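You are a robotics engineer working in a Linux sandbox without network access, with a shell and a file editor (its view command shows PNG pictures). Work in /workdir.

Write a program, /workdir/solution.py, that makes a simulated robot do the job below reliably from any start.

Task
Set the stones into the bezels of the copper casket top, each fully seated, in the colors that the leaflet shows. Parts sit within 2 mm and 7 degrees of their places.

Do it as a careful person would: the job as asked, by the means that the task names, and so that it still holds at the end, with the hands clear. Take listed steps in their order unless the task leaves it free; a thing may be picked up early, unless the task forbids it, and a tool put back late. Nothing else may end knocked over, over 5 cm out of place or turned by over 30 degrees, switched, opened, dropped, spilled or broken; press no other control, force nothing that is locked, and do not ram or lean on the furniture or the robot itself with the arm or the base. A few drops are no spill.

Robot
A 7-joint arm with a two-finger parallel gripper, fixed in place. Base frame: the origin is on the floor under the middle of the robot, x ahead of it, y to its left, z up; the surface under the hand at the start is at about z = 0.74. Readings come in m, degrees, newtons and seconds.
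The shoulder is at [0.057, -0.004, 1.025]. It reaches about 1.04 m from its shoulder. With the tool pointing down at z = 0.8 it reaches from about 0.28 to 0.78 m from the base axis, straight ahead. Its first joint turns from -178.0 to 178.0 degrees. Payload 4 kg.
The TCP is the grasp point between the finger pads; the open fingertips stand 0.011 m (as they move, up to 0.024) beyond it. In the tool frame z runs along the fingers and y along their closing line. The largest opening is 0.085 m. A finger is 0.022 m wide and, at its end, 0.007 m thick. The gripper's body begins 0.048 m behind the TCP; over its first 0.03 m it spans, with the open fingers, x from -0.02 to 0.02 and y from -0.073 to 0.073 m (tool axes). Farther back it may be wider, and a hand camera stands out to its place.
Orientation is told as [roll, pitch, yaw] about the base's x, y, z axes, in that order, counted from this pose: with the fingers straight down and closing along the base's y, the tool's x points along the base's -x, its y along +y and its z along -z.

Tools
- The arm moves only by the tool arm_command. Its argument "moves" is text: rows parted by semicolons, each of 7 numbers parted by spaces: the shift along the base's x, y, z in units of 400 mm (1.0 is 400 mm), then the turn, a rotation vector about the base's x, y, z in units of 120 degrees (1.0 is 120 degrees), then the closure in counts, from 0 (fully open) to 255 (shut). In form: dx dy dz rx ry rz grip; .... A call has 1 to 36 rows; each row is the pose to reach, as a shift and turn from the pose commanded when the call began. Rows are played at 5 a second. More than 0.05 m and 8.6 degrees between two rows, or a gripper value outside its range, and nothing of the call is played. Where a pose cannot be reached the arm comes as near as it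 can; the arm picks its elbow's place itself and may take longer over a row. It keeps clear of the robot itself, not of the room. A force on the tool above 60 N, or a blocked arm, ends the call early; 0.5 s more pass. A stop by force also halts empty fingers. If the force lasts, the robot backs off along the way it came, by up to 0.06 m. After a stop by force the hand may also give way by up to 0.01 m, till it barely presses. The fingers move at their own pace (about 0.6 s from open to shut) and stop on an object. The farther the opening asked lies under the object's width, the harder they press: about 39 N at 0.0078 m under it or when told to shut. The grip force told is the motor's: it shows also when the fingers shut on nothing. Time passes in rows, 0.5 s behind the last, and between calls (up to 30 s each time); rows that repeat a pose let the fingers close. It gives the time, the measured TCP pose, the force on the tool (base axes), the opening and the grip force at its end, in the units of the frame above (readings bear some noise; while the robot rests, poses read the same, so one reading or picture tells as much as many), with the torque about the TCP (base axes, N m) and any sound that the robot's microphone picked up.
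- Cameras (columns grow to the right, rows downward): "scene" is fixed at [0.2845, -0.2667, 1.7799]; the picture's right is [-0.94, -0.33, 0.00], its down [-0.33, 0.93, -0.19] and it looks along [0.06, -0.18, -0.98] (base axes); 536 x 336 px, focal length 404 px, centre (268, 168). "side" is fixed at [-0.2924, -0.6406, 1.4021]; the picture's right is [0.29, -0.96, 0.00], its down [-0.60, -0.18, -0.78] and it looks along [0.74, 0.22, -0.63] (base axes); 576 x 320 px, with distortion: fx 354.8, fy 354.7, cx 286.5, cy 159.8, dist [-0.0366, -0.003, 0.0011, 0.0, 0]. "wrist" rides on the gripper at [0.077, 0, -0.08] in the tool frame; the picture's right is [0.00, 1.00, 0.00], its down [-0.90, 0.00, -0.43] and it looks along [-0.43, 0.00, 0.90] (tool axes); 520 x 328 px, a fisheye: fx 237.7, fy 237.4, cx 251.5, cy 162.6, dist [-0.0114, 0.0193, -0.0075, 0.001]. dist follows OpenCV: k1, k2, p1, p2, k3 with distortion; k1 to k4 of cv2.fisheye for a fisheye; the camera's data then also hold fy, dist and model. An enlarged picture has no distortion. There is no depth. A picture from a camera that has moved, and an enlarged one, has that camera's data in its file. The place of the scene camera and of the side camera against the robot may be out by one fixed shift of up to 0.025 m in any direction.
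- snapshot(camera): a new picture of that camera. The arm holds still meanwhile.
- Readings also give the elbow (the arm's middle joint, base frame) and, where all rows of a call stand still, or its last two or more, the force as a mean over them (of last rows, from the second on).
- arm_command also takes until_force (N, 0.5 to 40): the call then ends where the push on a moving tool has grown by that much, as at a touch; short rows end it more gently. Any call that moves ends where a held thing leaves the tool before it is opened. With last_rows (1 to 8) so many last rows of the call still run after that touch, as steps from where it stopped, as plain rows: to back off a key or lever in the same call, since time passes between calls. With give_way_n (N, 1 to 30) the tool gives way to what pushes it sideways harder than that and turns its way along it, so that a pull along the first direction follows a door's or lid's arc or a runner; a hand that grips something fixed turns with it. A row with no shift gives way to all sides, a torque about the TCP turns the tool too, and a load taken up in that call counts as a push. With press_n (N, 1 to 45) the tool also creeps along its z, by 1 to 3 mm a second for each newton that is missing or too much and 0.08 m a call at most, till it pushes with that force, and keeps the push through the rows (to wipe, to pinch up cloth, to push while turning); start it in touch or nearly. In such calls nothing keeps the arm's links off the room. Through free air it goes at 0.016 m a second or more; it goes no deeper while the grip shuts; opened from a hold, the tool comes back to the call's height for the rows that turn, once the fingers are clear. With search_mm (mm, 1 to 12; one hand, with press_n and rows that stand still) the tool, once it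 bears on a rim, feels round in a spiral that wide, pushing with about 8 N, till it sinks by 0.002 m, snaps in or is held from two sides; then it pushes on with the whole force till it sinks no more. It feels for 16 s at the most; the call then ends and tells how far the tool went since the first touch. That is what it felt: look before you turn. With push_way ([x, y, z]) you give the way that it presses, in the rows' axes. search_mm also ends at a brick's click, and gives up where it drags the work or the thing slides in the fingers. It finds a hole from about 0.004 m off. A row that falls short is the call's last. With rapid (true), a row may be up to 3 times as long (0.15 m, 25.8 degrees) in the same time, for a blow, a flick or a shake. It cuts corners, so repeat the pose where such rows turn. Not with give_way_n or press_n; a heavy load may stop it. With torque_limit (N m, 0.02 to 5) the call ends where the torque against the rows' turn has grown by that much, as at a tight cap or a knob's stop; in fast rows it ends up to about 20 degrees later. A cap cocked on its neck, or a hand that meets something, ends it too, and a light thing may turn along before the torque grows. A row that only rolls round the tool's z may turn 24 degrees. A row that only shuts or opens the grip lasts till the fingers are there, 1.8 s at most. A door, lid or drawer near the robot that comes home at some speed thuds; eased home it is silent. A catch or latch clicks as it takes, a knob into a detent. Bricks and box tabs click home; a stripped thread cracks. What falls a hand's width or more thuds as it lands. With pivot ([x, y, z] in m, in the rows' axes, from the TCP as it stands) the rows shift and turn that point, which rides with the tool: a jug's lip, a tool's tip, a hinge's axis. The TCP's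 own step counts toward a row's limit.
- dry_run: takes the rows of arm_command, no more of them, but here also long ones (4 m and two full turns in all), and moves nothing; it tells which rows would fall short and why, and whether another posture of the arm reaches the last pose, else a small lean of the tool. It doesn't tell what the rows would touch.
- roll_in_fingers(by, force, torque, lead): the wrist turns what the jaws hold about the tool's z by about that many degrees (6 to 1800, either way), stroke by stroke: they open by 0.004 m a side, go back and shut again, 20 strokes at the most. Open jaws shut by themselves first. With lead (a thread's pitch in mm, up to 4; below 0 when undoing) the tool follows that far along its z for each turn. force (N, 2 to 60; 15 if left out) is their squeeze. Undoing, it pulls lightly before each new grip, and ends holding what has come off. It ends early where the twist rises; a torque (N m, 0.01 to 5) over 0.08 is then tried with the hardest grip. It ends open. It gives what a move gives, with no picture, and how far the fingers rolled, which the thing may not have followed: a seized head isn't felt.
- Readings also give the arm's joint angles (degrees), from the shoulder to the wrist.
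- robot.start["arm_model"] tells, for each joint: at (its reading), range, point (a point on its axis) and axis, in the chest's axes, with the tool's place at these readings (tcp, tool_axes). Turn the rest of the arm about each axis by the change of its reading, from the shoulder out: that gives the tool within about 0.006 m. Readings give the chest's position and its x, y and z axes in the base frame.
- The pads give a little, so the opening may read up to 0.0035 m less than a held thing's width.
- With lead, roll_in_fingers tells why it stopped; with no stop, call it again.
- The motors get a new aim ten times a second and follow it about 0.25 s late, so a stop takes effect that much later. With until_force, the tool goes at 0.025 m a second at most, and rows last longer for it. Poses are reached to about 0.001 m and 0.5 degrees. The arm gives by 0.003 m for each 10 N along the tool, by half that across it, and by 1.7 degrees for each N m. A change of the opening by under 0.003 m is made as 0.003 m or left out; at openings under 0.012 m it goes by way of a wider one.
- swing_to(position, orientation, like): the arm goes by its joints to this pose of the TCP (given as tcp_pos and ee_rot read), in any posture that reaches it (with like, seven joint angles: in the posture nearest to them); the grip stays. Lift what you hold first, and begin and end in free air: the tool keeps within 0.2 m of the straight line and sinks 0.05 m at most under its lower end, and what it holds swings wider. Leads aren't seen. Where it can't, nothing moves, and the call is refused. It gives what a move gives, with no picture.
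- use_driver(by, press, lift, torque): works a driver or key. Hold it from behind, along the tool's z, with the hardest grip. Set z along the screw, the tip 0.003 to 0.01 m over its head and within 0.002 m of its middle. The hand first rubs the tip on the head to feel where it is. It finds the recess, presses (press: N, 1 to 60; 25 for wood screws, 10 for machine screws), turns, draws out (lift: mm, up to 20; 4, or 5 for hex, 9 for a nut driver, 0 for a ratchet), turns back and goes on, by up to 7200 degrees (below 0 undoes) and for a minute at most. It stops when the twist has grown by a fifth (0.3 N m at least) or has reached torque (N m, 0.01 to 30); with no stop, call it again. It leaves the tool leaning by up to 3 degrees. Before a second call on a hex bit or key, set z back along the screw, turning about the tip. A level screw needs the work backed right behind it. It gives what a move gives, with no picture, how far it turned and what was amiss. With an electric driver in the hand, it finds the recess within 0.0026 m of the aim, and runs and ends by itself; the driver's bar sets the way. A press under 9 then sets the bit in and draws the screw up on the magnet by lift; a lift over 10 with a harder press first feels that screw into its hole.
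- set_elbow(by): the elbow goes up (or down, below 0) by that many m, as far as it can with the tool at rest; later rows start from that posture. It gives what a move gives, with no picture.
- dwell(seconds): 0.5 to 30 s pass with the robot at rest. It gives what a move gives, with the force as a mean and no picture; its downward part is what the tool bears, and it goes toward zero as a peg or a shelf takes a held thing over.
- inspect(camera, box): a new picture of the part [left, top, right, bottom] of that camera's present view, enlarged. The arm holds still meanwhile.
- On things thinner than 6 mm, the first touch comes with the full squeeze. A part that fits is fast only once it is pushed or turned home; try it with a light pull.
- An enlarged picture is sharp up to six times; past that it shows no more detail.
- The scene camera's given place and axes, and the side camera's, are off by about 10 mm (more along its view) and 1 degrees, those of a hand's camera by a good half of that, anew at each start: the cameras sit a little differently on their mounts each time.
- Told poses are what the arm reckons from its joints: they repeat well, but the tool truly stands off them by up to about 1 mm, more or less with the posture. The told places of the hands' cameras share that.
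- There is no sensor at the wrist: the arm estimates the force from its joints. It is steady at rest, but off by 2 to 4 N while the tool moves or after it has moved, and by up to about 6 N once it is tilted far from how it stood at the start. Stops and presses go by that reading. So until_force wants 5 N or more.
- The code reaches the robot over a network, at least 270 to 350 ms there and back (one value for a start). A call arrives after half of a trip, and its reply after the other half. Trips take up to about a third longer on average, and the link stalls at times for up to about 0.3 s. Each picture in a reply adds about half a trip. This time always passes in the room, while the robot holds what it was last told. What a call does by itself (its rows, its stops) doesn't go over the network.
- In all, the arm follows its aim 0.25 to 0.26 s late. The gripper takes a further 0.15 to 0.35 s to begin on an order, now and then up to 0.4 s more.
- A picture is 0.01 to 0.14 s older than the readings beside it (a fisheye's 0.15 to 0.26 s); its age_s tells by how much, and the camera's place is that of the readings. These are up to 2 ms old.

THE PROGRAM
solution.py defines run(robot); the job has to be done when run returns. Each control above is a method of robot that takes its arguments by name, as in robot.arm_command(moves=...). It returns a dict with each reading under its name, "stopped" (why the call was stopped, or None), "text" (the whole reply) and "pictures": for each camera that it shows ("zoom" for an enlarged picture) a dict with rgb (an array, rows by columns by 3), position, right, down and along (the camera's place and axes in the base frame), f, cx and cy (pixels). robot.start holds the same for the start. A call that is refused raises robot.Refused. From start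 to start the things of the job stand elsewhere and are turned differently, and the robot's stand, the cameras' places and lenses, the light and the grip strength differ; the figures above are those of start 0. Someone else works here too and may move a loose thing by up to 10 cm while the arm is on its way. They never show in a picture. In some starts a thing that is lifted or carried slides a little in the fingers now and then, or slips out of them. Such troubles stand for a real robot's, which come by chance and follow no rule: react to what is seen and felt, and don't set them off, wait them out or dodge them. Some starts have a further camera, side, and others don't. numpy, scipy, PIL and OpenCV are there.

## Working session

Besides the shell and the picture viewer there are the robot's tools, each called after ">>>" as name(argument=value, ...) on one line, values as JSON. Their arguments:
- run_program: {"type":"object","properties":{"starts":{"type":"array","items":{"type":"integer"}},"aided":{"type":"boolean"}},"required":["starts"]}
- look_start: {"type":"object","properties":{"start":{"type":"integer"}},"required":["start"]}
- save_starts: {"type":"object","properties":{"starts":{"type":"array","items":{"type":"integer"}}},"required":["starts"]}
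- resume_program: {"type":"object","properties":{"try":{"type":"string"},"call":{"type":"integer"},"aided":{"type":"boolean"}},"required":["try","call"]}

Start 0 reads:
t: 0.0
tcp_pos: [0.3627, -0.2707, 1.0037]
ee_rot: [-0.1, 0.0, 0.1]
ft_force: [0.0, 0.0, 0.0]
moment: [0.0, 0.0, 0.0]
grip_width: 0.0853
grasp_force: 0.2
joint angles: [-35.0, 15.6, 9.0, 96.4, -2.5, 68.2, -135.3]
elbow: [0.15, -0.0699, 1.4299]
chest position: [-0.0, -0.0001, 1.0249]
chest axes: [[1.0, -0.0002, 0.0], [0.0002, 1.0, 0.0], [0.0, 0.0, 1.0]]
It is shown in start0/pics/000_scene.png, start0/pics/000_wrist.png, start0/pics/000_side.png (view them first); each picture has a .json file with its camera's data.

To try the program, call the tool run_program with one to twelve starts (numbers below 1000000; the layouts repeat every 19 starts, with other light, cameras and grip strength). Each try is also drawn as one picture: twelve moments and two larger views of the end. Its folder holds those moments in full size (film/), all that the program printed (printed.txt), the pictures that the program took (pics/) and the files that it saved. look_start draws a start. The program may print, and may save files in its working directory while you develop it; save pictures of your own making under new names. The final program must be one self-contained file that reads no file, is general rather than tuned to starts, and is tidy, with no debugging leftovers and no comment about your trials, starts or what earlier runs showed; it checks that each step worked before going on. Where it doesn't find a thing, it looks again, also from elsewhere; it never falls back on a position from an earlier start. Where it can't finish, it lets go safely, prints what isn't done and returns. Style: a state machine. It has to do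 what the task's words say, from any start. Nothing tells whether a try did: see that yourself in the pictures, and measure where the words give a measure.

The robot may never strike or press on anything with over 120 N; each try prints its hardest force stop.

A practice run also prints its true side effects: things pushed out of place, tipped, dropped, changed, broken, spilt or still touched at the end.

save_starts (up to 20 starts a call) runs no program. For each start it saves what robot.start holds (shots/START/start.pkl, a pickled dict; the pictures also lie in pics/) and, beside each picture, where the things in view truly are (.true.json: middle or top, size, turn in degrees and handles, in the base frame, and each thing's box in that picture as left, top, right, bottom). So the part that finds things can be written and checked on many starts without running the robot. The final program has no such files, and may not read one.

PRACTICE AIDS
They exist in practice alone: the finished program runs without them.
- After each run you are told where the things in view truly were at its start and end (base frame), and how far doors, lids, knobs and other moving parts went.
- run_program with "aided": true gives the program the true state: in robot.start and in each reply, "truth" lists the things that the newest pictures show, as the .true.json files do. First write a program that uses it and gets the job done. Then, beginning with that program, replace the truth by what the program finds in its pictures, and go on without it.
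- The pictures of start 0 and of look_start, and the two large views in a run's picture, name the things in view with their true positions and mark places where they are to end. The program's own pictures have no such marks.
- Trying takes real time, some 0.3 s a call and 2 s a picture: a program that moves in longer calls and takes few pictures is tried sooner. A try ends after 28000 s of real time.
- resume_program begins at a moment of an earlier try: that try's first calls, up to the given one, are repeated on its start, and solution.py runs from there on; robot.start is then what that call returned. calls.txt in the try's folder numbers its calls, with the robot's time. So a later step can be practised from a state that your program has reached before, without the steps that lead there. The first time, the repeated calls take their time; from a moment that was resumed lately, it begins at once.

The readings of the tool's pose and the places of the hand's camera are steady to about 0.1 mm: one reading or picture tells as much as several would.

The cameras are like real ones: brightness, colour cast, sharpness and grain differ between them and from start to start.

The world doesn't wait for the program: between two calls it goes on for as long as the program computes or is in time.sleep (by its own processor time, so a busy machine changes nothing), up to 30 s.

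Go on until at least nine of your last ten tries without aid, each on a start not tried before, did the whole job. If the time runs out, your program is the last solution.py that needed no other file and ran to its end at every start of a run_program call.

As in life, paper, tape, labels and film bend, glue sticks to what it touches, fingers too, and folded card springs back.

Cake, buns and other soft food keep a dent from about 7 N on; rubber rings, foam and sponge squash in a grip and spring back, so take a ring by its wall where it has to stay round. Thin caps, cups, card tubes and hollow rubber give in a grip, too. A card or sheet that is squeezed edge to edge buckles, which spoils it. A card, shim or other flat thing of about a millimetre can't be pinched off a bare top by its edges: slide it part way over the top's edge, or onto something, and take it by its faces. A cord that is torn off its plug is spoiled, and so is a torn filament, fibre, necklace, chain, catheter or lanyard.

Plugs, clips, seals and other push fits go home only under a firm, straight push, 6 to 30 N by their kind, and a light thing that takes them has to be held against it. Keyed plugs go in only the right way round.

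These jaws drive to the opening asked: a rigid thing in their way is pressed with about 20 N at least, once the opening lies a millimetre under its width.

```bash
cd /workdir; ls -laR . | head -50; for f in start0/pics/*.json; do echo $f; cat $f; echo; done; nproc; free -g; python3 -V
```

```text
.:
total 16
drwxr-xr-x  4 agent agent 4096 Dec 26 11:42 .
drwxr-xr-x 22 root  root  4096 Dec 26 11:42 ..
drwxr-xr-x  2 agent agent 4096 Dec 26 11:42 pics
drwxr-xr-x  3 agent agent 4096 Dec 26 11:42 start0

./pics:
total 8
drwxr-xr-x 2 agent agent 4096 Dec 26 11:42 .
drwxr-xr-x 4 agent agent 4096 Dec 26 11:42 ..

./start0:
total 12
drwxr-xr-x 3 agent agent 4096 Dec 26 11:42 .
drwxr-xr-x 4 agent agent 4096 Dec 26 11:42 ..
drwxr-xr-x 2 agent agent 4096 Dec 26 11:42 pics

./start0/pics:
total 844
drwxr-xr-x 2 agent agent   4096 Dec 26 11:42 .
drwxr-xr-x 3 agent agent   4096 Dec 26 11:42 ..
-rw-r--r-- 1 agent agent    197 Jan  1  1970 000_scene.json
-rw-r--r-- 1 agent agent 292146 Jan  1  1970 000_scene.png
-rw-r--r-- 1 agent agent    273 Jan  1  1970 000_side.json
-rw-r--r-- 1 agent agent 286451 Jan  1  1970 000_side.png
-rw-r--r-- 1 agent agent    270 Jan  1  1970 000_wrist.json
-rw-r--r-- 1 agent agent 260109 Jan  1  1970 000_wrist.png
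start0/pics/000_scene.json
{"position": [0.2845, -0.2667, 1.7799], "right": [-0.9429, -0.333, 0.0], "down": [-0.3266, 0.925, -0.1939], "along": [0.0646, -0.1829, -0.981], "f": 404.1, "cx": 268.0, "cy": 168.0, "age_s": 0.079}
start0/pics/000_side.json
{"position": [-0.2924, -0.6406, 1.4021], "right": [0.2881, -0.9576, 0.0], "down": [-0.604, -0.1817, -0.776], "along": [0.7431, 0.2235, -0.6308], "f": 354.8, "cx": 286.5, "cy": 159.8, "fy": 354.7, "dist": [-0.0366, -0.003, 0.0011, 0.0, 0], "model": "radial", "age_s": 0.075}
start0/pics/000_wrist.json
{"position": [0.2862, -0.2705, 1.0837], "right": [-0.0027, 1.0, -0.0012], "down": [0.9029, 0.003, 0.4298], "along": [0.4298, -0.0, -0.9029], "f": 237.7, "cx": 251.5, "cy": 162.6, "fy": 237.4, "dist": [-0.0114, 0.0193, -0.0075, 0.001], "model": "fisheye", "age_s": 0.218}
2
               total        used        free      shared  buff/cache   available
Mem:               3           0           3           0           0           3
Swap:              0           0           0
Python 3.13.15
```

View /workdir/start0/pics/000_scene.png

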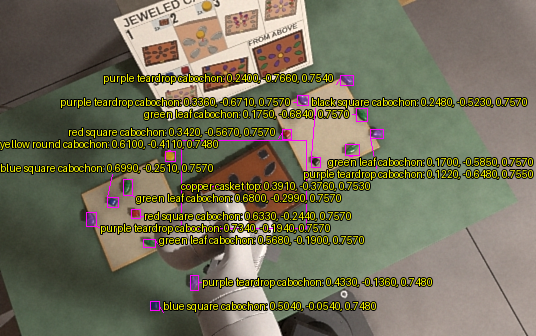

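View /workdir/start0/pics/000_wrist.png

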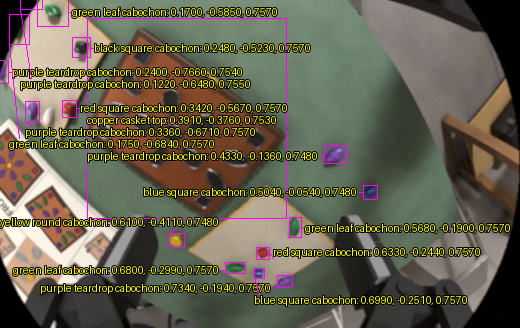

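View /workdir/start0/pics/000_side.png

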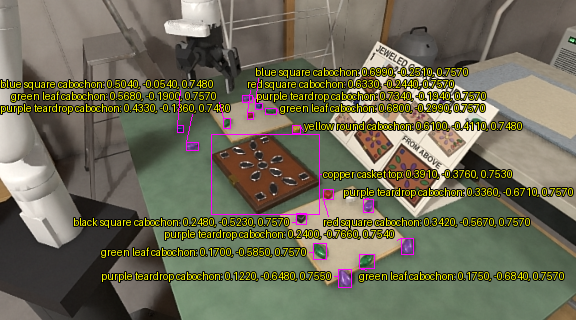

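>>> save_starts(starts=[0,1,2,3,4,5,6,7,8,9,10,11,12,13,14,15,16,17,18])

```text
shots/0: start.pkl, pics/000_scene.true.json, pics/000_wrist.true.json, pics/000_side.true.json
shots/1: start.pkl, pics/000_scene.true.json, pics/000_wrist.true.json, pics/000_side.true.json
shots/2: start.pkl, pics/000_scene.true.json, pics/000_wrist.true.json, pics/000_side.true.json
shots/3: start.pkl, pics/000_scene.true.json, pics/000_wrist.true.json, pics/000_side.true.json
shots/4: start.pkl, pics/000_scene.true.json, pics/000_wrist.true.json, pics/000_side.true.json
shots/5: start.pkl, pics/000_scene.true.json, pics/000_wrist.true.json, pics/000_side.true.json
shots/6: start.pkl, pics/000_scene.true.json, pics/000_wrist.true.json, pics/000_side.true.json
shots/7: start.pkl, pics/000_scene.true.json, pics/000_wrist.true.json, pics/000_side.true.json
shots/8: start.pkl, pics/000_scene.true.json, pics/000_wrist.true.json, pics/000_side.true.json
shots/9: start.pkl, pics/000_scene.true.json, pics/000_wrist.true.json, pics/000_side.true.json
shots/10: start.pkl, pics/000_scene.true.json, pics/000_wrist.true.json, pics/000_side.true.json
shots/11: start.pkl, pics/000_scene.true.json, pics/000_wrist.true.json, pics/000_side.true.json
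shots/12: start.pkl, pics/000_scene.true.json, pics/000_wrist.true.json, pics/000_side.true.json
shots/13: start.pkl, pics/000_scene.true.json, pics/000_wrist.true.json, pics/000_side.true.json
shots/14: start.pkl, pics/000_scene.true.json, pics/000_wrist.true.json, pics/000_side.true.json
shots/15: start.pkl, pics/000_scene.true.json, pics/000_wrist.true.json, pics/000_side.true.json
shots/16: start.pkl, pics/000_scene.true.json, pics/000_wrist.true.json, pics/000_side.true.json
shots/17: start.pkl, pics/000_scene.true.json, pics/000_wrist.true.json, pics/000_side.true.json
shots/18: start.pkl, pics/000_scene.true.json, pics/000_wrist.true.json, pics/000_side.true.json
```

```bash
cd /workdir; ls shots/0 shots/0/pics; cat shots/0/pics/000_scene.true.json; echo; python3 -c "
import pickle
s=pickle.load(open('shots/0/start.pkl','rb'))
for k,v in s.items():
    if k=='pictures':
        for c,p in v.items(): print(c,{a:(b if a!='rgb' else b.shape) for a,b in p.items()})
    else: print(k,':',v)
"; pip list 2>/dev/null
```

```text
shots/0:
pics
start.pkl

shots/0/pics:
000_scene.json
000_scene.png
000_scene.true.json
000_side.json
000_side.png
000_side.true.json
000_wrist.json
000_wrist.png
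000_wrist.true.json
{"time_s": 0.0, "things": [{"name": "copper casket top", "centre": [0.391, -0.376, 0.753], "size": [0.26, 0.192, 0.026], "yaw": -129.0, "tilt": 0, "foot_top_z": [0.74, 0.766], "box": [181, 140, 306, 228]}, {"name": "yellow round cabochon", "centre": [0.61, -0.411, 0.748], "size": [0.024, 0.024, 0.017], "yaw": 165.0, "tilt": 180, "foot_top_z": [0.74, 0.757], "box": [165, 151, 175, 161]}, {"name": "purple teardrop cabochon", "centre": [0.734, -0.194, 0.757], "size": [0.034, 0.02, 0.017], "yaw": 122.0, "tilt": 0, "foot_top_z": [0.749, 0.766], "box": [86, 212, 96, 226]}, {"name": "purple teardrop cabochon", "centre": [0.336, -0.671, 0.757], "size": [0.034, 0.02, 0.017], "yaw": 161.0, "tilt": 0, "foot_top_z": [0.749, 0.766], "box": [297, 95, 308, 105]}, {"name": "purple teardrop cabochon", "centre": [0.433, -0.136, 0.748], "size": [0.034, 0.02, 0.017], "yaw": 119.0, "tilt": 0, "foot_top_z": [0.74, 0.757], "box": [190, 275, 198, 290]}, {"name": "purple teardrop cabochon", "centre": [0.24, -0.766, 0.754], "size": [0.034, 0.02, 0.017], "yaw": -176.0, "tilt": 30, "foot_top_z": [0.737, 0.772], "box": [340, 75, 353, 85]}, {"name": "purple teardrop cabochon", "centre": [0.122, -0.648, 0.755], "size": [0.034, 0.02, 0.017], "yaw": -137.0, "tilt": 28, "foot_top_z": [0.739, 0.77], "box": [370, 129, 383, 138]}, {"name": "green leaf cabochon", "centre": [0.17, -0.585, 0.757], "size": [0.04, 0.018, 0.017], "yaw": 51.0, "tilt": 0, "foot_top_z": [0.749, 0.766], "box": [345, 144, 359, 155]}, {"name": "green leaf cabochon", "centre": [0.568, -0.19, 0.757], "size": [0.04, 0.018, 0.017], "yaw": 5.0, "tilt": 0, "foot_top_z": [0.749, 0.766], "box": [143, 239, 155, 247]}, {"name": "green leaf cabochon", "centre": [0.68, -0.299, 0.757], "size": [0.04, 0.018, 0.017], "yaw": -81.0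, "tilt": 0, "foot_top_z": [0.749, 0.766], "box": [123, 179, 132, 195]}, {"name": "green leaf cabochon", "centre": [0.175, -0.684, 0.757], "size": [0.04, 0.018, 0.017], "yaw": -37.0, "tilt": 0, "foot_top_z": [0.749, 0.766], "box": [356, 108, 367, 121]}, {"name": "red square cabochon", "centre": [0.633, -0.244, 0.757], "size": [0.018, 0.018, 0.017], "yaw": 120.0, "tilt": 0, "foot_top_z": [0.749, 0.766], "box": [131, 209, 140, 218]}, {"name": "blue square cabochon", "centre": [0.504, -0.054, 0.748], "size": [0.018, 0.018, 0.017], "yaw": -153.0, "tilt": 0, "foot_top_z": [0.74, 0.757], "box": [150, 301, 159, 310]}, {"name": "red square cabochon", "centre": [0.342, -0.567, 0.757], "size": [0.018, 0.018, 0.017], "yaw": 66.0, "tilt": 0, "foot_top_z": [0.749, 0.766], "box": [282, 129, 291, 139]}, {"name": "blue square cabochon", "centre": [0.699, -0.251, 0.757], "size": [0.018, 0.018, 0.017], "yaw": -6.0, "tilt": 0, "foot_top_z": [0.749, 0.766], "box": [107, 197, 118, 207]}, {"name": "black square cabochon", "centre": [0.248, -0.523, 0.757], "size": [0.018, 0.018, 0.017], "yaw": -23.0, "tilt": 0, "foot_top_z": [0.749, 0.766], "box": [311, 157, 320, 167]}]}
stopped : None
text : t: 0.0
tcp_pos: [0.3627, -0.2707, 1.0037]
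ee_rot: [-0.1, 0.0, 0.1]
ft_force: [0.0, 0.0, 0.0]
moment: [0.0, 0.0, 0.0]
grip_width: 0.0853
grasp_force: 0.2
joint angles: [-35.0, 15.6, 9.0, 96.4, -2.5, 68.2, -135.3]
elbow: [0.15, -0.0699, 1.4299]
chest position: [-0.0, -0.0001, 1.0249]
chest axes: [[1.0, -0.0002, 0.0], [0.0002, 1.0, 0.0], [0.0, 0.0, 1.0]]
t : 0.0
tcp_pos : [0.3627, -0.2707, 1.0037]
ee_rot : [-0.1, 0.0, 0.1]
ft_force : [0.0, 0.0, 0.0]
moment : [0.0, 0.0, 0.0]
grip_width : 0.0853
grasp_force : 0.2
joint angles : [-35.0, 15.6, 9.0, 96.4, -2.5, 68.2, -135.3]
elbow : [0.15, -0.0699, 1.4299]
chest position : [-0.0, -0.0001, 1.0249]
chest axes : [[1.0, -0.0002, 0.0], [0.0002, 1.0, 0.0], [0.0, 0.0, 1.0]]
scene {'position': array([ 0.2845, -0.2667,  1.7799]), 'right': array([-0.9429, -0.333 ,  0.    ]), 'down': array([-0.3266,  0.925 , -0.1939]), 'along': array([ 0.0646, -0.1829, -0.981 ]), 'f': 404.1, 'cx': 268.0, 'cy': 168.0, 'age_s': 0.079, 'rgb': (336, 536, 3)}
wrist {'position': array([ 0.2862, -0.2705,  1.0837]), 'right': array([-0.0027,  1.    , -0.0012]), 'down': array([0.9029, 0.003 , 0.4298]), 'along': array([ 0.4298, -0.    , -0.9029]), 'f': 237.7, 'cx': 251.5, 'cy': 162.6, 'fy': 237.4, 'dist': array([-0.0114,  0.0193, -0.0075,  0.001 ]), 'model': 'fisheye', 'age_s': 0.218, 'rgb': (328, 520, 3)}
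side {'position': array([-0.2924, -0.6406,  1.4021]), 'right': array([ 0.2881, -0.9576,  0.    ]), 'down': array([-0.604 , -0.1817, -0.776 ]), 'along': array([ 0.7431,  0.2235, -0.6308]), 'f': 354.8, 'cx': 286.5, 'cy': 159.8, 'fy': 354.7, 'dist': array([-0.0366, -0.003 ,  0.0011,  0.    ,  0.    ]), 'model': 'radial', 'age_s': 0.075, 'rgb': (320, 576, 3)}
arm_model : {'at': [-34.95, 15.6, 9.02, 96.37, -2.52, 68.19, -135.29], 'range': [[-175.0, 175.0], [-126.0, 126.0], [-175.0, 175.0], [2.0, 145.0], [-175.0, 175.0], [-117.0, 117.0], [-175.0, 175.0]], 'point': [[0.06, 0.0, -0.1284], [0.0569, -0.0044, 0.0], [0.0996, -0.042, 0.2026], [0.1504, -0.0699, 0.405], [0.2926, -0.2012, 0.3274], [0.3628, -0.2702, 0.2881], [0.3628, -0.2703, 0.1207]], 'axis': [[0.0, 0.0, 1.0], [0.5729, 0.8196, 0.0], [-0.2205, 0.1541, -0.9631], [0.6896, 0.723, -0.0422], [-0.6611, 0.6522, 0.3708], [0.7019, 0.7123, -0.0014], [0.0004, 0.0015, 1.0]], 'slides': [False, False, False, False, False, False, False], 'tcp': [0.3628, -0.2705, -0.0214], 'tool_axes': [[-1.0, -0.0023, 0.0004], [-0.0023, 1.0, -0.0015], [-0.0004, -0.0015, -1.0]]}
```

```bash
cd /workdir; mkdir -p v; cat > montage.py <<'E'
import sys,cv2,numpy as np
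def montage(files,cols,out,scale=1):
    ims=[cv2.imread(f) if isinstance(f,str) else f for f in files]
    h=max(i.shape[0] for i in ims); w=max(i.shape[1] for i in ims)
    rows=(len(ims)+cols-1)//cols
    M=np.zeros((rows*h,cols*w,3),np.uint8)
    for k,i in enumerate(ims):
        M[k//cols*h:k//cols*h+i.shape[0],k%cols*w:k%cols*w+i.shape[1]]=i
    if scale!=1: M=cv2.resize(M,None,fx=scale,fy=scale,interpolation=cv2.INTER_CUBIC if scale>1 else cv2.INTER_AREA)
    cv2.imwrite(out,M)
if __name__=='__main__':
    montage(sys.argv[4:],int(sys.argv[2]),sys.argv[1],float(sys.argv[3]))
E
python3 montage.py v/a.png 3 1 shots/{0..8}/pics/000_scene.png; python3 montage.py v/b.png 3 1 shots/{9..18}/pics/000_scene.png; python3 - <<'E'
import json,glob
for s in range(19):
    th={}
    for c in ['scene','wrist','side']:
        for t in json.load(open(f'shots/{s}/pics/000_{c}.true.json'))['things']:
            th[(t['name'],tuple(t['centre']))]=t
    print('---',s,len(th))
    for t in th.values():
        print('  ',t['name'].replace(' cabochon',''),t['centre'],t['size'],t['yaw'],t['tilt'],{k:v for k,v in t.items() if k not in('name','centre','size','yaw','tilt','box','foot_top_z')} or '')
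    if s==3: break
E
```

```text
--- 0 16
   copper casket top [0.391, -0.376, 0.753] [0.26, 0.192, 0.026] -129.0 0 
   yellow round [0.61, -0.411, 0.748] [0.024, 0.024, 0.017] 165.0 180 
   purple teardrop [0.734, -0.194, 0.757] [0.034, 0.02, 0.017] 122.0 0 
   purple teardrop [0.336, -0.671, 0.757] [0.034, 0.02, 0.017] 161.0 0 
   purple teardrop [0.433, -0.136, 0.748] [0.034, 0.02, 0.017] 119.0 0 
   purple teardrop [0.24, -0.766, 0.754] [0.034, 0.02, 0.017] -176.0 30 
   purple teardrop [0.122, -0.648, 0.755] [0.034, 0.02, 0.017] -137.0 28 
   green leaf [0.17, -0.585, 0.757] [0.04, 0.018, 0.017] 51.0 0 
   green leaf [0.568, -0.19, 0.757] [0.04, 0.018, 0.017] 5.0 0 
   green leaf [0.68, -0.299, 0.757] [0.04, 0.018, 0.017] -81.0 0 
   green leaf [0.175, -0.684, 0.757] [0.04, 0.018, 0.017] -37.0 0 
   red square [0.633, -0.244, 0.757] [0.018, 0.018, 0.017] 120.0 0 
   blue square [0.504, -0.054, 0.748] [0.018, 0.018, 0.017] -153.0 0 
   red square [0.342, -0.567, 0.757] [0.018, 0.018, 0.017] 66.0 0 
   blue square [0.699, -0.251, 0.757] [0.018, 0.018, 0.017] -6.0 0 
   black square [0.248, -0.523, 0.757] [0.018, 0.018, 0.017] -23.0 0 
--- 1 16
   copper casket top [0.314, -0.496, 0.753] [0.26, 0.192, 0.026] -48.0 0 
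   yellow round [0.551, -0.331, 0.757] [0.024, 0.024, 0.017] -113.0 0 
   purple teardrop [0.574, -0.259, 0.757] [0.034, 0.02, 0.017] -93.0 0 
   purple teardrop [0.2, -0.664, 0.757] [0.034, 0.02, 0.017] -49.0 0 
   purple teardrop [0.343, -0.193, 0.748] [0.034, 0.02, 0.017] -128.0 0 
   purple teardrop [0.169, -0.776, 0.757] [0.034, 0.02, 0.017] -87.0 0 
   purple teardrop [0.05, -0.539, 0.748] [0.034, 0.02, 0.017] -143.0 0 
   green leaf [0.033, -0.685, 0.757] [0.04, 0.018, 0.017] -68.0 0 
   green leaf [0.423, -0.315, 0.757] [0.04, 0.018, 0.017] -144.0 0 
   green leaf [0.632, -0.347, 0.757] [0.04, 0.018, 0.017] 97.0 0 
   green leaf [0.086, -0.785, 0.757] [0.04, 0.018, 0.017] -44.0 0 
   red square [0.585, -0.402, 0.757] [0.018, 0.018, 0.017] -112.0 0 
   blue square [0.312, -0.264, 0.748] [0.018, 0.018, 0.017] -109.0 0 
   red square [0.215, -0.758, 0.757] [0.018, 0.018, 0.017] 168.0 0 
   blue square [0.477, -0.365, 0.757] [0.018, 0.018, 0.017] 45.0 0 
   black square [0.149, -0.614, 0.757] [0.018, 0.018, 0.017] -23.0 0 
--- 2 16
   copper casket top [0.343, -0.473, 0.753] [0.26, 0.192, 0.026] -132.0 0 
   yellow round [0.601, -0.383, 0.757] [0.024, 0.024, 0.017] -53.0 0 
   purple teardrop [0.613, -0.246, 0.757] [0.034, 0.02, 0.017] 17.0 0 
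   purple teardrop [0.24, -0.751, 0.757] [0.034, 0.02, 0.017] 4.0 0 
   purple teardrop [0.429, -0.298, 0.757] [0.034, 0.02, 0.017] 10.0 0 
   purple teardrop [0.12, -0.716, 0.757] [0.034, 0.02, 0.017] 33.0 0 
   purple teardrop [0.093, -0.474, 0.748] [0.034, 0.02, 0.017] 68.0 0 
   green leaf [0.047, -0.644, 0.749] [0.04, 0.018, 0.017] 30.0 90 
   green leaf [0.41, -0.143, 0.748] [0.04, 0.018, 0.017] 139.0 0 
   green leaf [0.512, -0.336, 0.757] [0.04, 0.018, 0.017] 7.0 0 
   green leaf [0.21, -0.702, 0.757] [0.04, 0.018, 0.017] -100.0 0 
   red square [0.56, -0.305, 0.757] [0.018, 0.018, 0.017] 163.0 0 
   blue square [0.356, -0.241, 0.748] [0.018, 0.018, 0.017] -26.0 0 
   red square [0.135, -0.773, 0.757] [0.018, 0.018, 0.017] 72.0 0 
   blue square [0.571, -0.45, 0.757] [0.018, 0.018, 0.017] 157.0 0 
   black square [0.177, -0.593, 0.757] [0.018, 0.018, 0.017] -23.0 0 
--- 3 16
   copper casket top [0.421, -0.487, 0.753] [0.26, 0.192, 0.026] -135.0 0 
   yellow round [0.547, -0.337, 0.753] [0.024, 0.024, 0.017] 100.0 36 
   purple teardrop [0.666, -0.369, 0.757] [0.034, 0.02, 0.017] -104.0 0 
   purple teardrop [0.328, -0.642, 0.757] [0.034, 0.02, 0.017] -127.0 0 
   purple teardrop [0.492, -0.221, 0.748] [0.034, 0.02, 0.017] -175.0 180 
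   purple teardrop [0.235, -0.625, 0.757] [0.034, 0.02, 0.017] 129.0 0 
   purple teardrop [0.144, -0.517, 0.748] [0.034, 0.02, 0.017] -114.0 0 
   green leaf [0.123, -0.716, 0.754] [0.04, 0.018, 0.017] 11.0 24 
   green leaf [0.559, -0.093, 0.748] [0.04, 0.018, 0.017] -17.0 0 
   green leaf [0.642, -0.214, 0.757] [0.04, 0.018, 0.017] -21.0 0 
   green leaf [0.23, -0.718, 0.757] [0.04, 0.018, 0.017] 180.0 0 
   red square [0.754, -0.32, 0.757] [0.018, 0.018, 0.017] -49.0 0 
   blue square [0.52, -0.128, 0.748] [0.018, 0.018, 0.017] -163.0 0 
   red square [0.191, -0.758, 0.757] [0.018, 0.018, 0.017] -111.0 0 
   blue square [0.603, -0.29, 0.757] [0.018, 0.018, 0.017] 173.0 0 
   black square [0.256, -0.595, 0.757] [0.018, 0.018, 0.017] -26.0 0 
```

View /workdir/v/a.png

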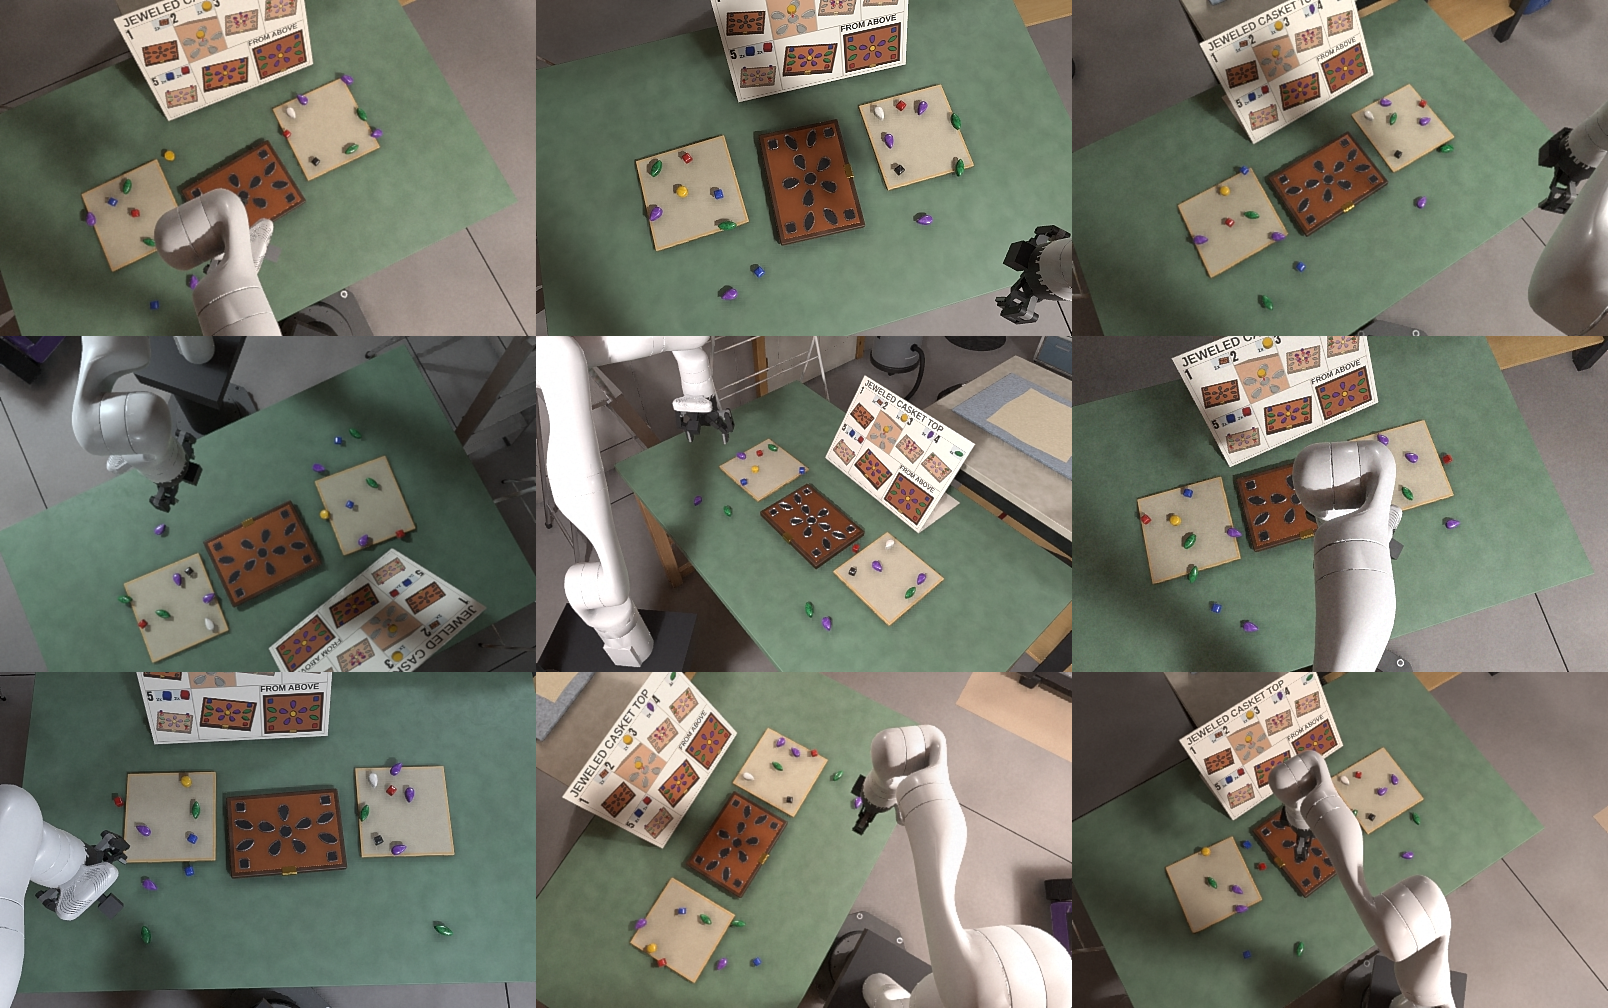

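View /workdir/v/b.png

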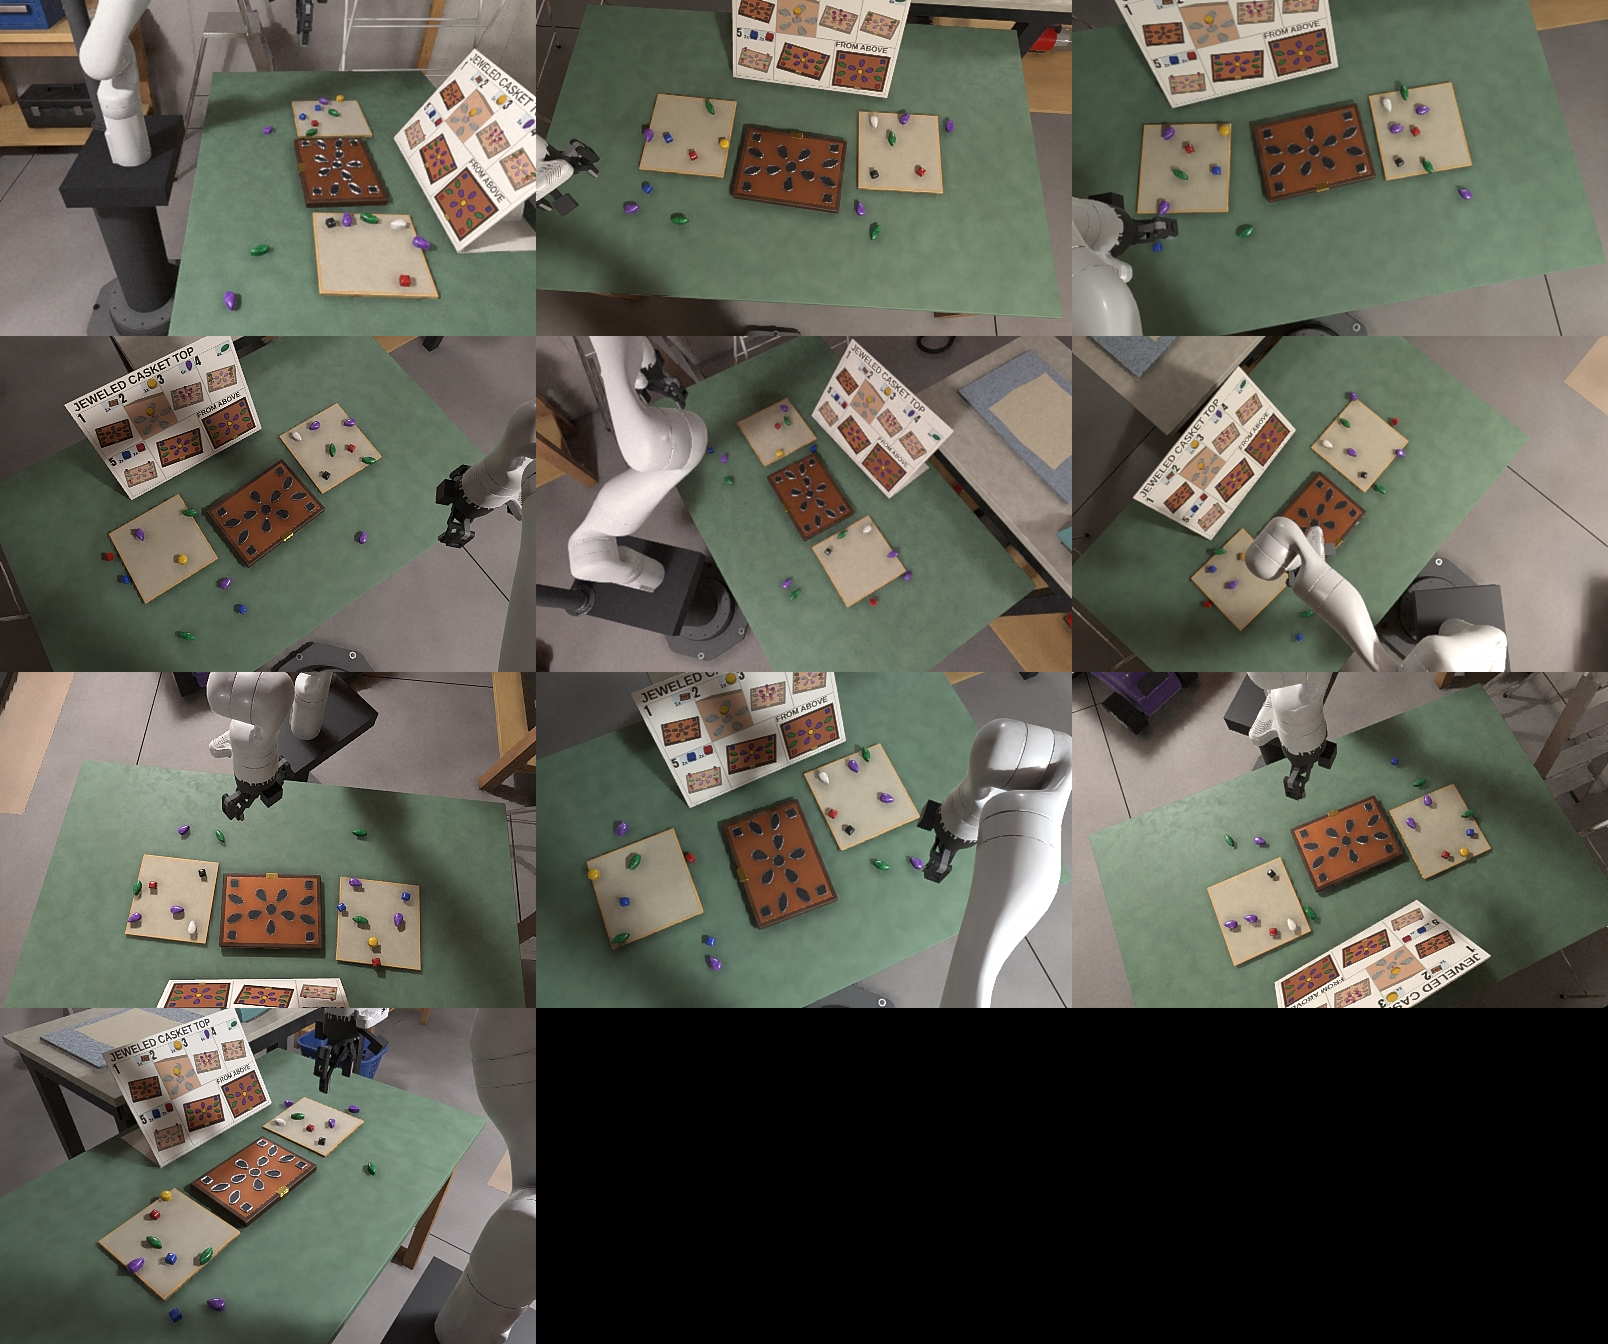

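```bash
cd /workdir; python3 - <<'E'
import json,glob,pickle,numpy as np
for s in range(19):
    th={}
    for c in ['scene','wrist','side']:
        for t in json.load(open(f'shots/{s}/pics/000_{c}.true.json'))['things']:
            th[(t['name'],tuple(t['centre']))]=t
    st=pickle.load(open(f'shots/{s}/start.pkl','rb'))
    ck=[t for t in th.values() if 'casket' in t['name']][0]
    r=[np.hypot(*t['centre'][:2]) for t in th.values()]
    print('---',s,len(th),'casket',ck['centre'],ck['yaw'],'tcp',st['tcp_pos'],st['ee_rot'],'r',round(min(r),2),round(max(r),2),'chest',st['chest position'], st['arm_model']['point'][0])
    for t in th.values():
        if t['tilt']>1: print('      ',t['name'].replace(' cabochon',''),t['centre'],t['yaw'],t['tilt'],t['foot_top_z'])
    names=sorted(set(t['name'] for t in th.values()))
    if s==0: n0=names
    if names!=n0: print(names)
E
```

```text
--- 0 16 casket [0.391, -0.376, 0.753] -129.0 tcp [0.3627, -0.2707, 1.0037] [-0.1, 0.0, 0.1] r 0.45 0.8 chest [-0.0, -0.0001, 1.0249] [0.06, 0.0, -0.1284]
       yellow round [0.61, -0.411, 0.748] 165.0 180 [0.74, 0.757]
       purple teardrop [0.24, -0.766, 0.754] -176.0 30 [0.737, 0.772]
       purple teardrop [0.122, -0.648, 0.755] -137.0 28 [0.739, 0.77]
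--- 1 16 casket [0.314, -0.496, 0.753] -48.0 tcp [-0.0694, -0.4546, 1.0123] [0.0, 0.0, 0.0] r 0.39 0.79 chest [0.0001, 0.0001, 1.0246] [0.06, 0.0, -0.1284]
--- 2 16 casket [0.343, -0.473, 0.753] -132.0 tcp [-0.09, -0.4508, 1.0336] [0.0, -0.1, 0.0] r 0.43 0.79 chest [0.0001, 0.0001, 1.0247] [0.06, 0.0, -0.1284]
       green leaf [0.047, -0.644, 0.749] 30.0 90 [0.737, 0.761]
--- 3 16 casket [0.421, -0.487, 0.753] -135.0 tcp [0.2219, -0.4026, 1.0361] [0.0, 0.0, 0.0] r 0.54 0.82 chest [0.0001, 0.0001, 1.0247] [0.06, 0.0, -0.1284]
       yellow round [0.547, -0.337, 0.753] 100.0 36 [0.737, 0.77]
       purple teardrop [0.492, -0.221, 0.748] -175.0 180 [0.74, 0.757]
       green leaf [0.123, -0.716, 0.754] 11.0 24 [0.738, 0.771]
--- 4 16 casket [0.482, -0.397, 0.753] -135.0 tcp [0.5353, -0.114, 1.0115] [-0.1, -0.1, -0.2] r 0.46 0.84 chest [-0.0001, -0.0002, 1.0248] [0.06, 0.0, -0.1284]
       red square [0.403, -0.53, 0.749] 69.0 90 [0.74, 0.758]
['blue square cabochon', 'cabochon board', 'copper casket top', 'green leaf cabochon', 'purple teardrop cabochon', 'red square cabochon', 'yellow round cabochon']
--- 5 16 casket [0.436, -0.422, 0.753] -135.0 tcp [0.2728, -0.3402, 1.0372] [0.0, 0.0, 0.0] r 0.4 0.76 chest [-0.0002, 0.0001, 1.0248] [0.06, 0.0, -0.1284]
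       green leaf [0.559, -0.152, 0.755] -80.0 30 [0.737, 0.773]
       green leaf [0.311, -0.5, 0.749] -57.0 134 [0.735, 0.763]
       red square [0.155, -0.698, 0.749] 137.0 134 [0.737, 0.761]
--- 6 16 casket [0.377, -0.427, 0.753] -132.0 tcp [0.5022, -0.1033, 1.0173] [0.0, 0.0, 0.0] r 0.44 0.78 chest [0.0001, -0.0001, 1.0248] [0.06, 0.0, -0.1284]
       red square [0.711, -0.213, 0.749] -137.0 90 [0.74, 0.758]
['blue square cabochon', 'cabochon board', 'copper casket top', 'green leaf cabochon', 'purple teardrop cabochon', 'red square cabochon', 'yellow round cabochon']
--- 7 16 casket [0.611, -0.155, 0.753] -91.0 tcp [0.3294, -0.3591, 0.984] [0.0, 0.1, 0.0] r 0.4 0.82 chest [-0.0001, -0.0, 1.0249] [0.06, 0.0, -0.1284]
--- 8 16 casket [0.43, -0.397, 0.753] 140.0 tcp [0.3871, -0.341, 1.016] [0.0, 0.0, 0.0] r 0.39 0.77 chest [-0.0, -0.0001, 1.0247] [0.06, 0.0, -0.1284]
       green leaf [0.305, -0.518, 0.756] -118.0 28 [0.739, 0.773]
       red square [0.534, -0.307, 0.749] -143.0 134 [0.737, 0.761]
       blue square [0.592, -0.365, 0.748] -128.0 180 [0.74, 0.757]
--- 9 16 casket [0.589, -0.083, 0.753] -89.0 tcp [0.5112, 0.1389, 1.0151] [0.0, 0.0, 0.1] r 0.44 0.79 chest [0.0, -0.0001, 1.0248] [0.06, 0.0, -0.1284]
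['blue square cabochon', 'cabochon board', 'copper casket top', 'green leaf cabochon', 'purple teardrop cabochon', 'red square cabochon', 'yellow round cabochon']
--- 10 16 casket [0.397, -0.451, 0.753] 40.0 tcp [0.5543, -0.0653, 1.0093] [-0.1, -0.1, 0.1] r 0.5 0.87 chest [0.0001, 0.0, 1.0248] [0.06, 0.0, -0.1284]
       purple teardrop [0.213, -0.841, 0.748] 127.0 180 [0.74, 0.757]
['blue square cabochon', 'cabochon board', 'copper casket top', 'green leaf cabochon', 'purple teardrop cabochon', 'red square cabochon', 'yellow round cabochon']
--- 11 16 casket [0.605, -0.149, 0.753] -87.0 tcp [0.4354, 0.1479, 1.0552] [0.0, 0.0, 0.1] r 0.45 0.82 chest [0.0, 0.0002, 1.0249] [0.06, 0.0, -0.1284]
['blue square cabochon', 'cabochon board', 'copper casket top', 'green leaf cabochon', 'purple teardrop cabochon', 'red square cabochon', 'yellow round cabochon']
--- 12 16 casket [0.354, -0.493, 0.753] -130.0 tcp [-0.0153, -0.4656, 1.0154] [0.0, 0.0, -0.1] r 0.43 0.83 chest [-0.0001, 0.0001, 1.025] [0.06, 0.0, -0.1284]
       red square [0.724, -0.287, 0.749] -43.0 134 [0.737, 0.761]
       blue square [0.664, -0.24, 0.749] 14.0 90 [0.74, 0.758]
--- 13 16 casket [0.425, -0.422, 0.753] -137.0 tcp [0.4592, -0.0295, 1.0755] [0.0, -0.1, -0.1] r 0.44 0.81 chest [0.0001, -0.0001, 1.0248] [0.06, 0.0, -0.1284]
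       purple teardrop [0.235, -0.774, 0.749] 156.0 90 [0.734, 0.764]
       red square [0.133, -0.68, 0.749] 29.0 134 [0.737, 0.761]
       blue square [0.602, -0.397, 0.748] 53.0 180 [0.74, 0.757]
['blue square cabochon', 'cabochon board', 'copper casket top', 'green leaf cabochon', 'purple teardrop cabochon', 'red square cabochon', 'yellow round cabochon']
--- 14 16 casket [0.442, -0.352, 0.753] -136.0 tcp [0.478, -0.2579, 1.0529] [0.0, 0.0, 0.0] r 0.49 0.8 chest [-0.0001, 0.0, 1.0248] [0.06, 0.0, -0.1284]
       purple teardrop [0.296, -0.739, 0.755] 114.0 29 [0.738, 0.771]
       purple teardrop [0.166, -0.545, 0.755] -29.0 29 [0.738, 0.771]
       red square [0.771, -0.141, 0.749] -48.0 90 [0.74, 0.758]
       red square [0.173, -0.648, 0.749] 41.0 134 [0.737, 0.761]
['blue square cabochon', 'cabochon board', 'copper casket top', 'green leaf cabochon', 'purple teardrop cabochon', 'red square cabochon', 'yellow round cabochon']
--- 15 16 casket [0.438, -0.438, 0.753] -130.0 tcp [0.2888, -0.3556, 1.0476] [0.0, 0.0, 0.0] r 0.44 0.77 chest [-0.0, 0.0, 1.0246] [0.06, 0.0, -0.1284]
--- 16 16 casket [0.376, -0.392, 0.753] 132.0 tcp [0.0974, -0.4493, 1.0424] [0.0, 0.0, 0.0] r 0.44 0.82 chest [0.0, 0.0002, 1.0249] [0.06, 0.0, -0.1284]
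       purple teardrop [0.747, -0.333, 0.749] -109.0 90 [0.734, 0.764]
       red square [0.568, -0.329, 0.749] -144.0 90 [0.74, 0.758]
--- 17 16 casket [0.402, -0.367, 0.753] -135.0 tcp [0.3049, -0.3438, 1.0544] [0.0, 0.0, 0.0] r 0.46 0.77 chest [-0.0002, -0.0, 1.0248] [0.06, 0.0, -0.1284]
       green leaf [0.383, -0.579, 0.749] 147.0 90 [0.737, 0.761]
--- 18 16 casket [0.597, -0.076, 0.753] -93.0 tcp [0.4915, -0.2312, 0.9866] [0.0, 0.0, 0.0] r 0.48 0.84 chest [-0.0, 0.0, 1.0247] [0.06, 0.0, -0.1284]
       purple teardrop [0.739, -0.402, 0.749] 66.0 90 [0.734, 0.764]
       purple teardrop [0.563, -0.498, 0.748] 19.0 180 [0.74, 0.757]
```

>>> look_start(start=3)

```text
t: 0.0
tcp_pos: [0.2219, -0.4026, 1.0361]
ee_rot: [0.0, 0.0, 0.0]
ft_force: [0.0, 0.0, 0.0]
moment: [0.0, 0.0, 0.0]
grip_width: 0.0853
grasp_force: 0.1
joint angles: [-68.2, 18.0, 0.1, 86.7, 0.0, 75.4, -111.7]
elbow: [0.1031, -0.123, 1.425]
chest position: [0.0001, 0.0001, 1.0247]
chest axes: [[1.0, -0.0002, 0.0], [0.0002, 1.0, 0.0], [0.0, 0.0, 1.0]]
pictures: runs/002_start3/pics/000_scene.png, runs/002_start3/pics/000_wrist.png, runs/002_start3/pics/000_side.png
```

```bash
cd /workdir; python3 montage.py v/a.png 2 1.7 runs/002_start3/pics/000_{scene,side,wrist}.png; grep -o '{"name": "cabochon board[^}]*}' shots/*/pics/000_scene.true.json | head
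```

```text
shots/10/pics/000_scene.true.json:{"name": "cabochon board", "centre": [0.641, -0.319, 0.744], "size": [0.21, 0.215, 0.009], "yaw": -138.0, "tilt": 0, "foot_top_z": [0.74, 0.749], "box": [103, 94, 201, 178]}
shots/11/pics/000_scene.true.json:{"name": "cabochon board", "centre": [0.624, 0.159, 0.744], "size": [0.21, 0.215, 0.009], "yaw": -99.0, "tilt": 0, "foot_top_z": [0.74, 0.749], "box": [65, 124, 159, 214]}
shots/13/pics/000_scene.true.json:{"name": "cabochon board", "centre": [0.649, -0.25, 0.744], "size": [0.21, 0.215, 0.009], "yaw": -135.0, "tilt": 0, "foot_top_z": [0.74, 0.749], "box": [201, 62, 281, 131]}
shots/14/pics/000_scene.true.json:{"name": "cabochon board", "centre": [0.669, -0.207, 0.744], "size": [0.21, 0.215, 0.009], "yaw": -140.0, "tilt": 0, "foot_top_z": [0.74, 0.749], "box": [119, 192, 216, 295]}
shots/4/pics/000_scene.true.json:{"name": "cabochon board", "centre": [0.71, -0.221, 0.744], "size": [0.21, 0.215, 0.009], "yaw": -133.0, "tilt": 0, "foot_top_z": [0.74, 0.749], "box": [183, 103, 273, 166]}
shots/6/pics/000_scene.true.json:{"name": "cabochon board", "centre": [0.599, -0.274, 0.744], "size": [0.21, 0.215, 0.009], "yaw": -135.0, "tilt": 0, "foot_top_z": [0.74, 0.749], "box": [123, 100, 216, 191]}
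shots/9/pics/000_scene.true.json:{"name": "cabochon board", "centre": [0.617, 0.18, 0.744], "size": [0.21, 0.215, 0.009], "yaw": -90.0, "tilt": 0, "foot_top_z": [0.74, 0.749], "box": [292, 101, 373, 138]}
```

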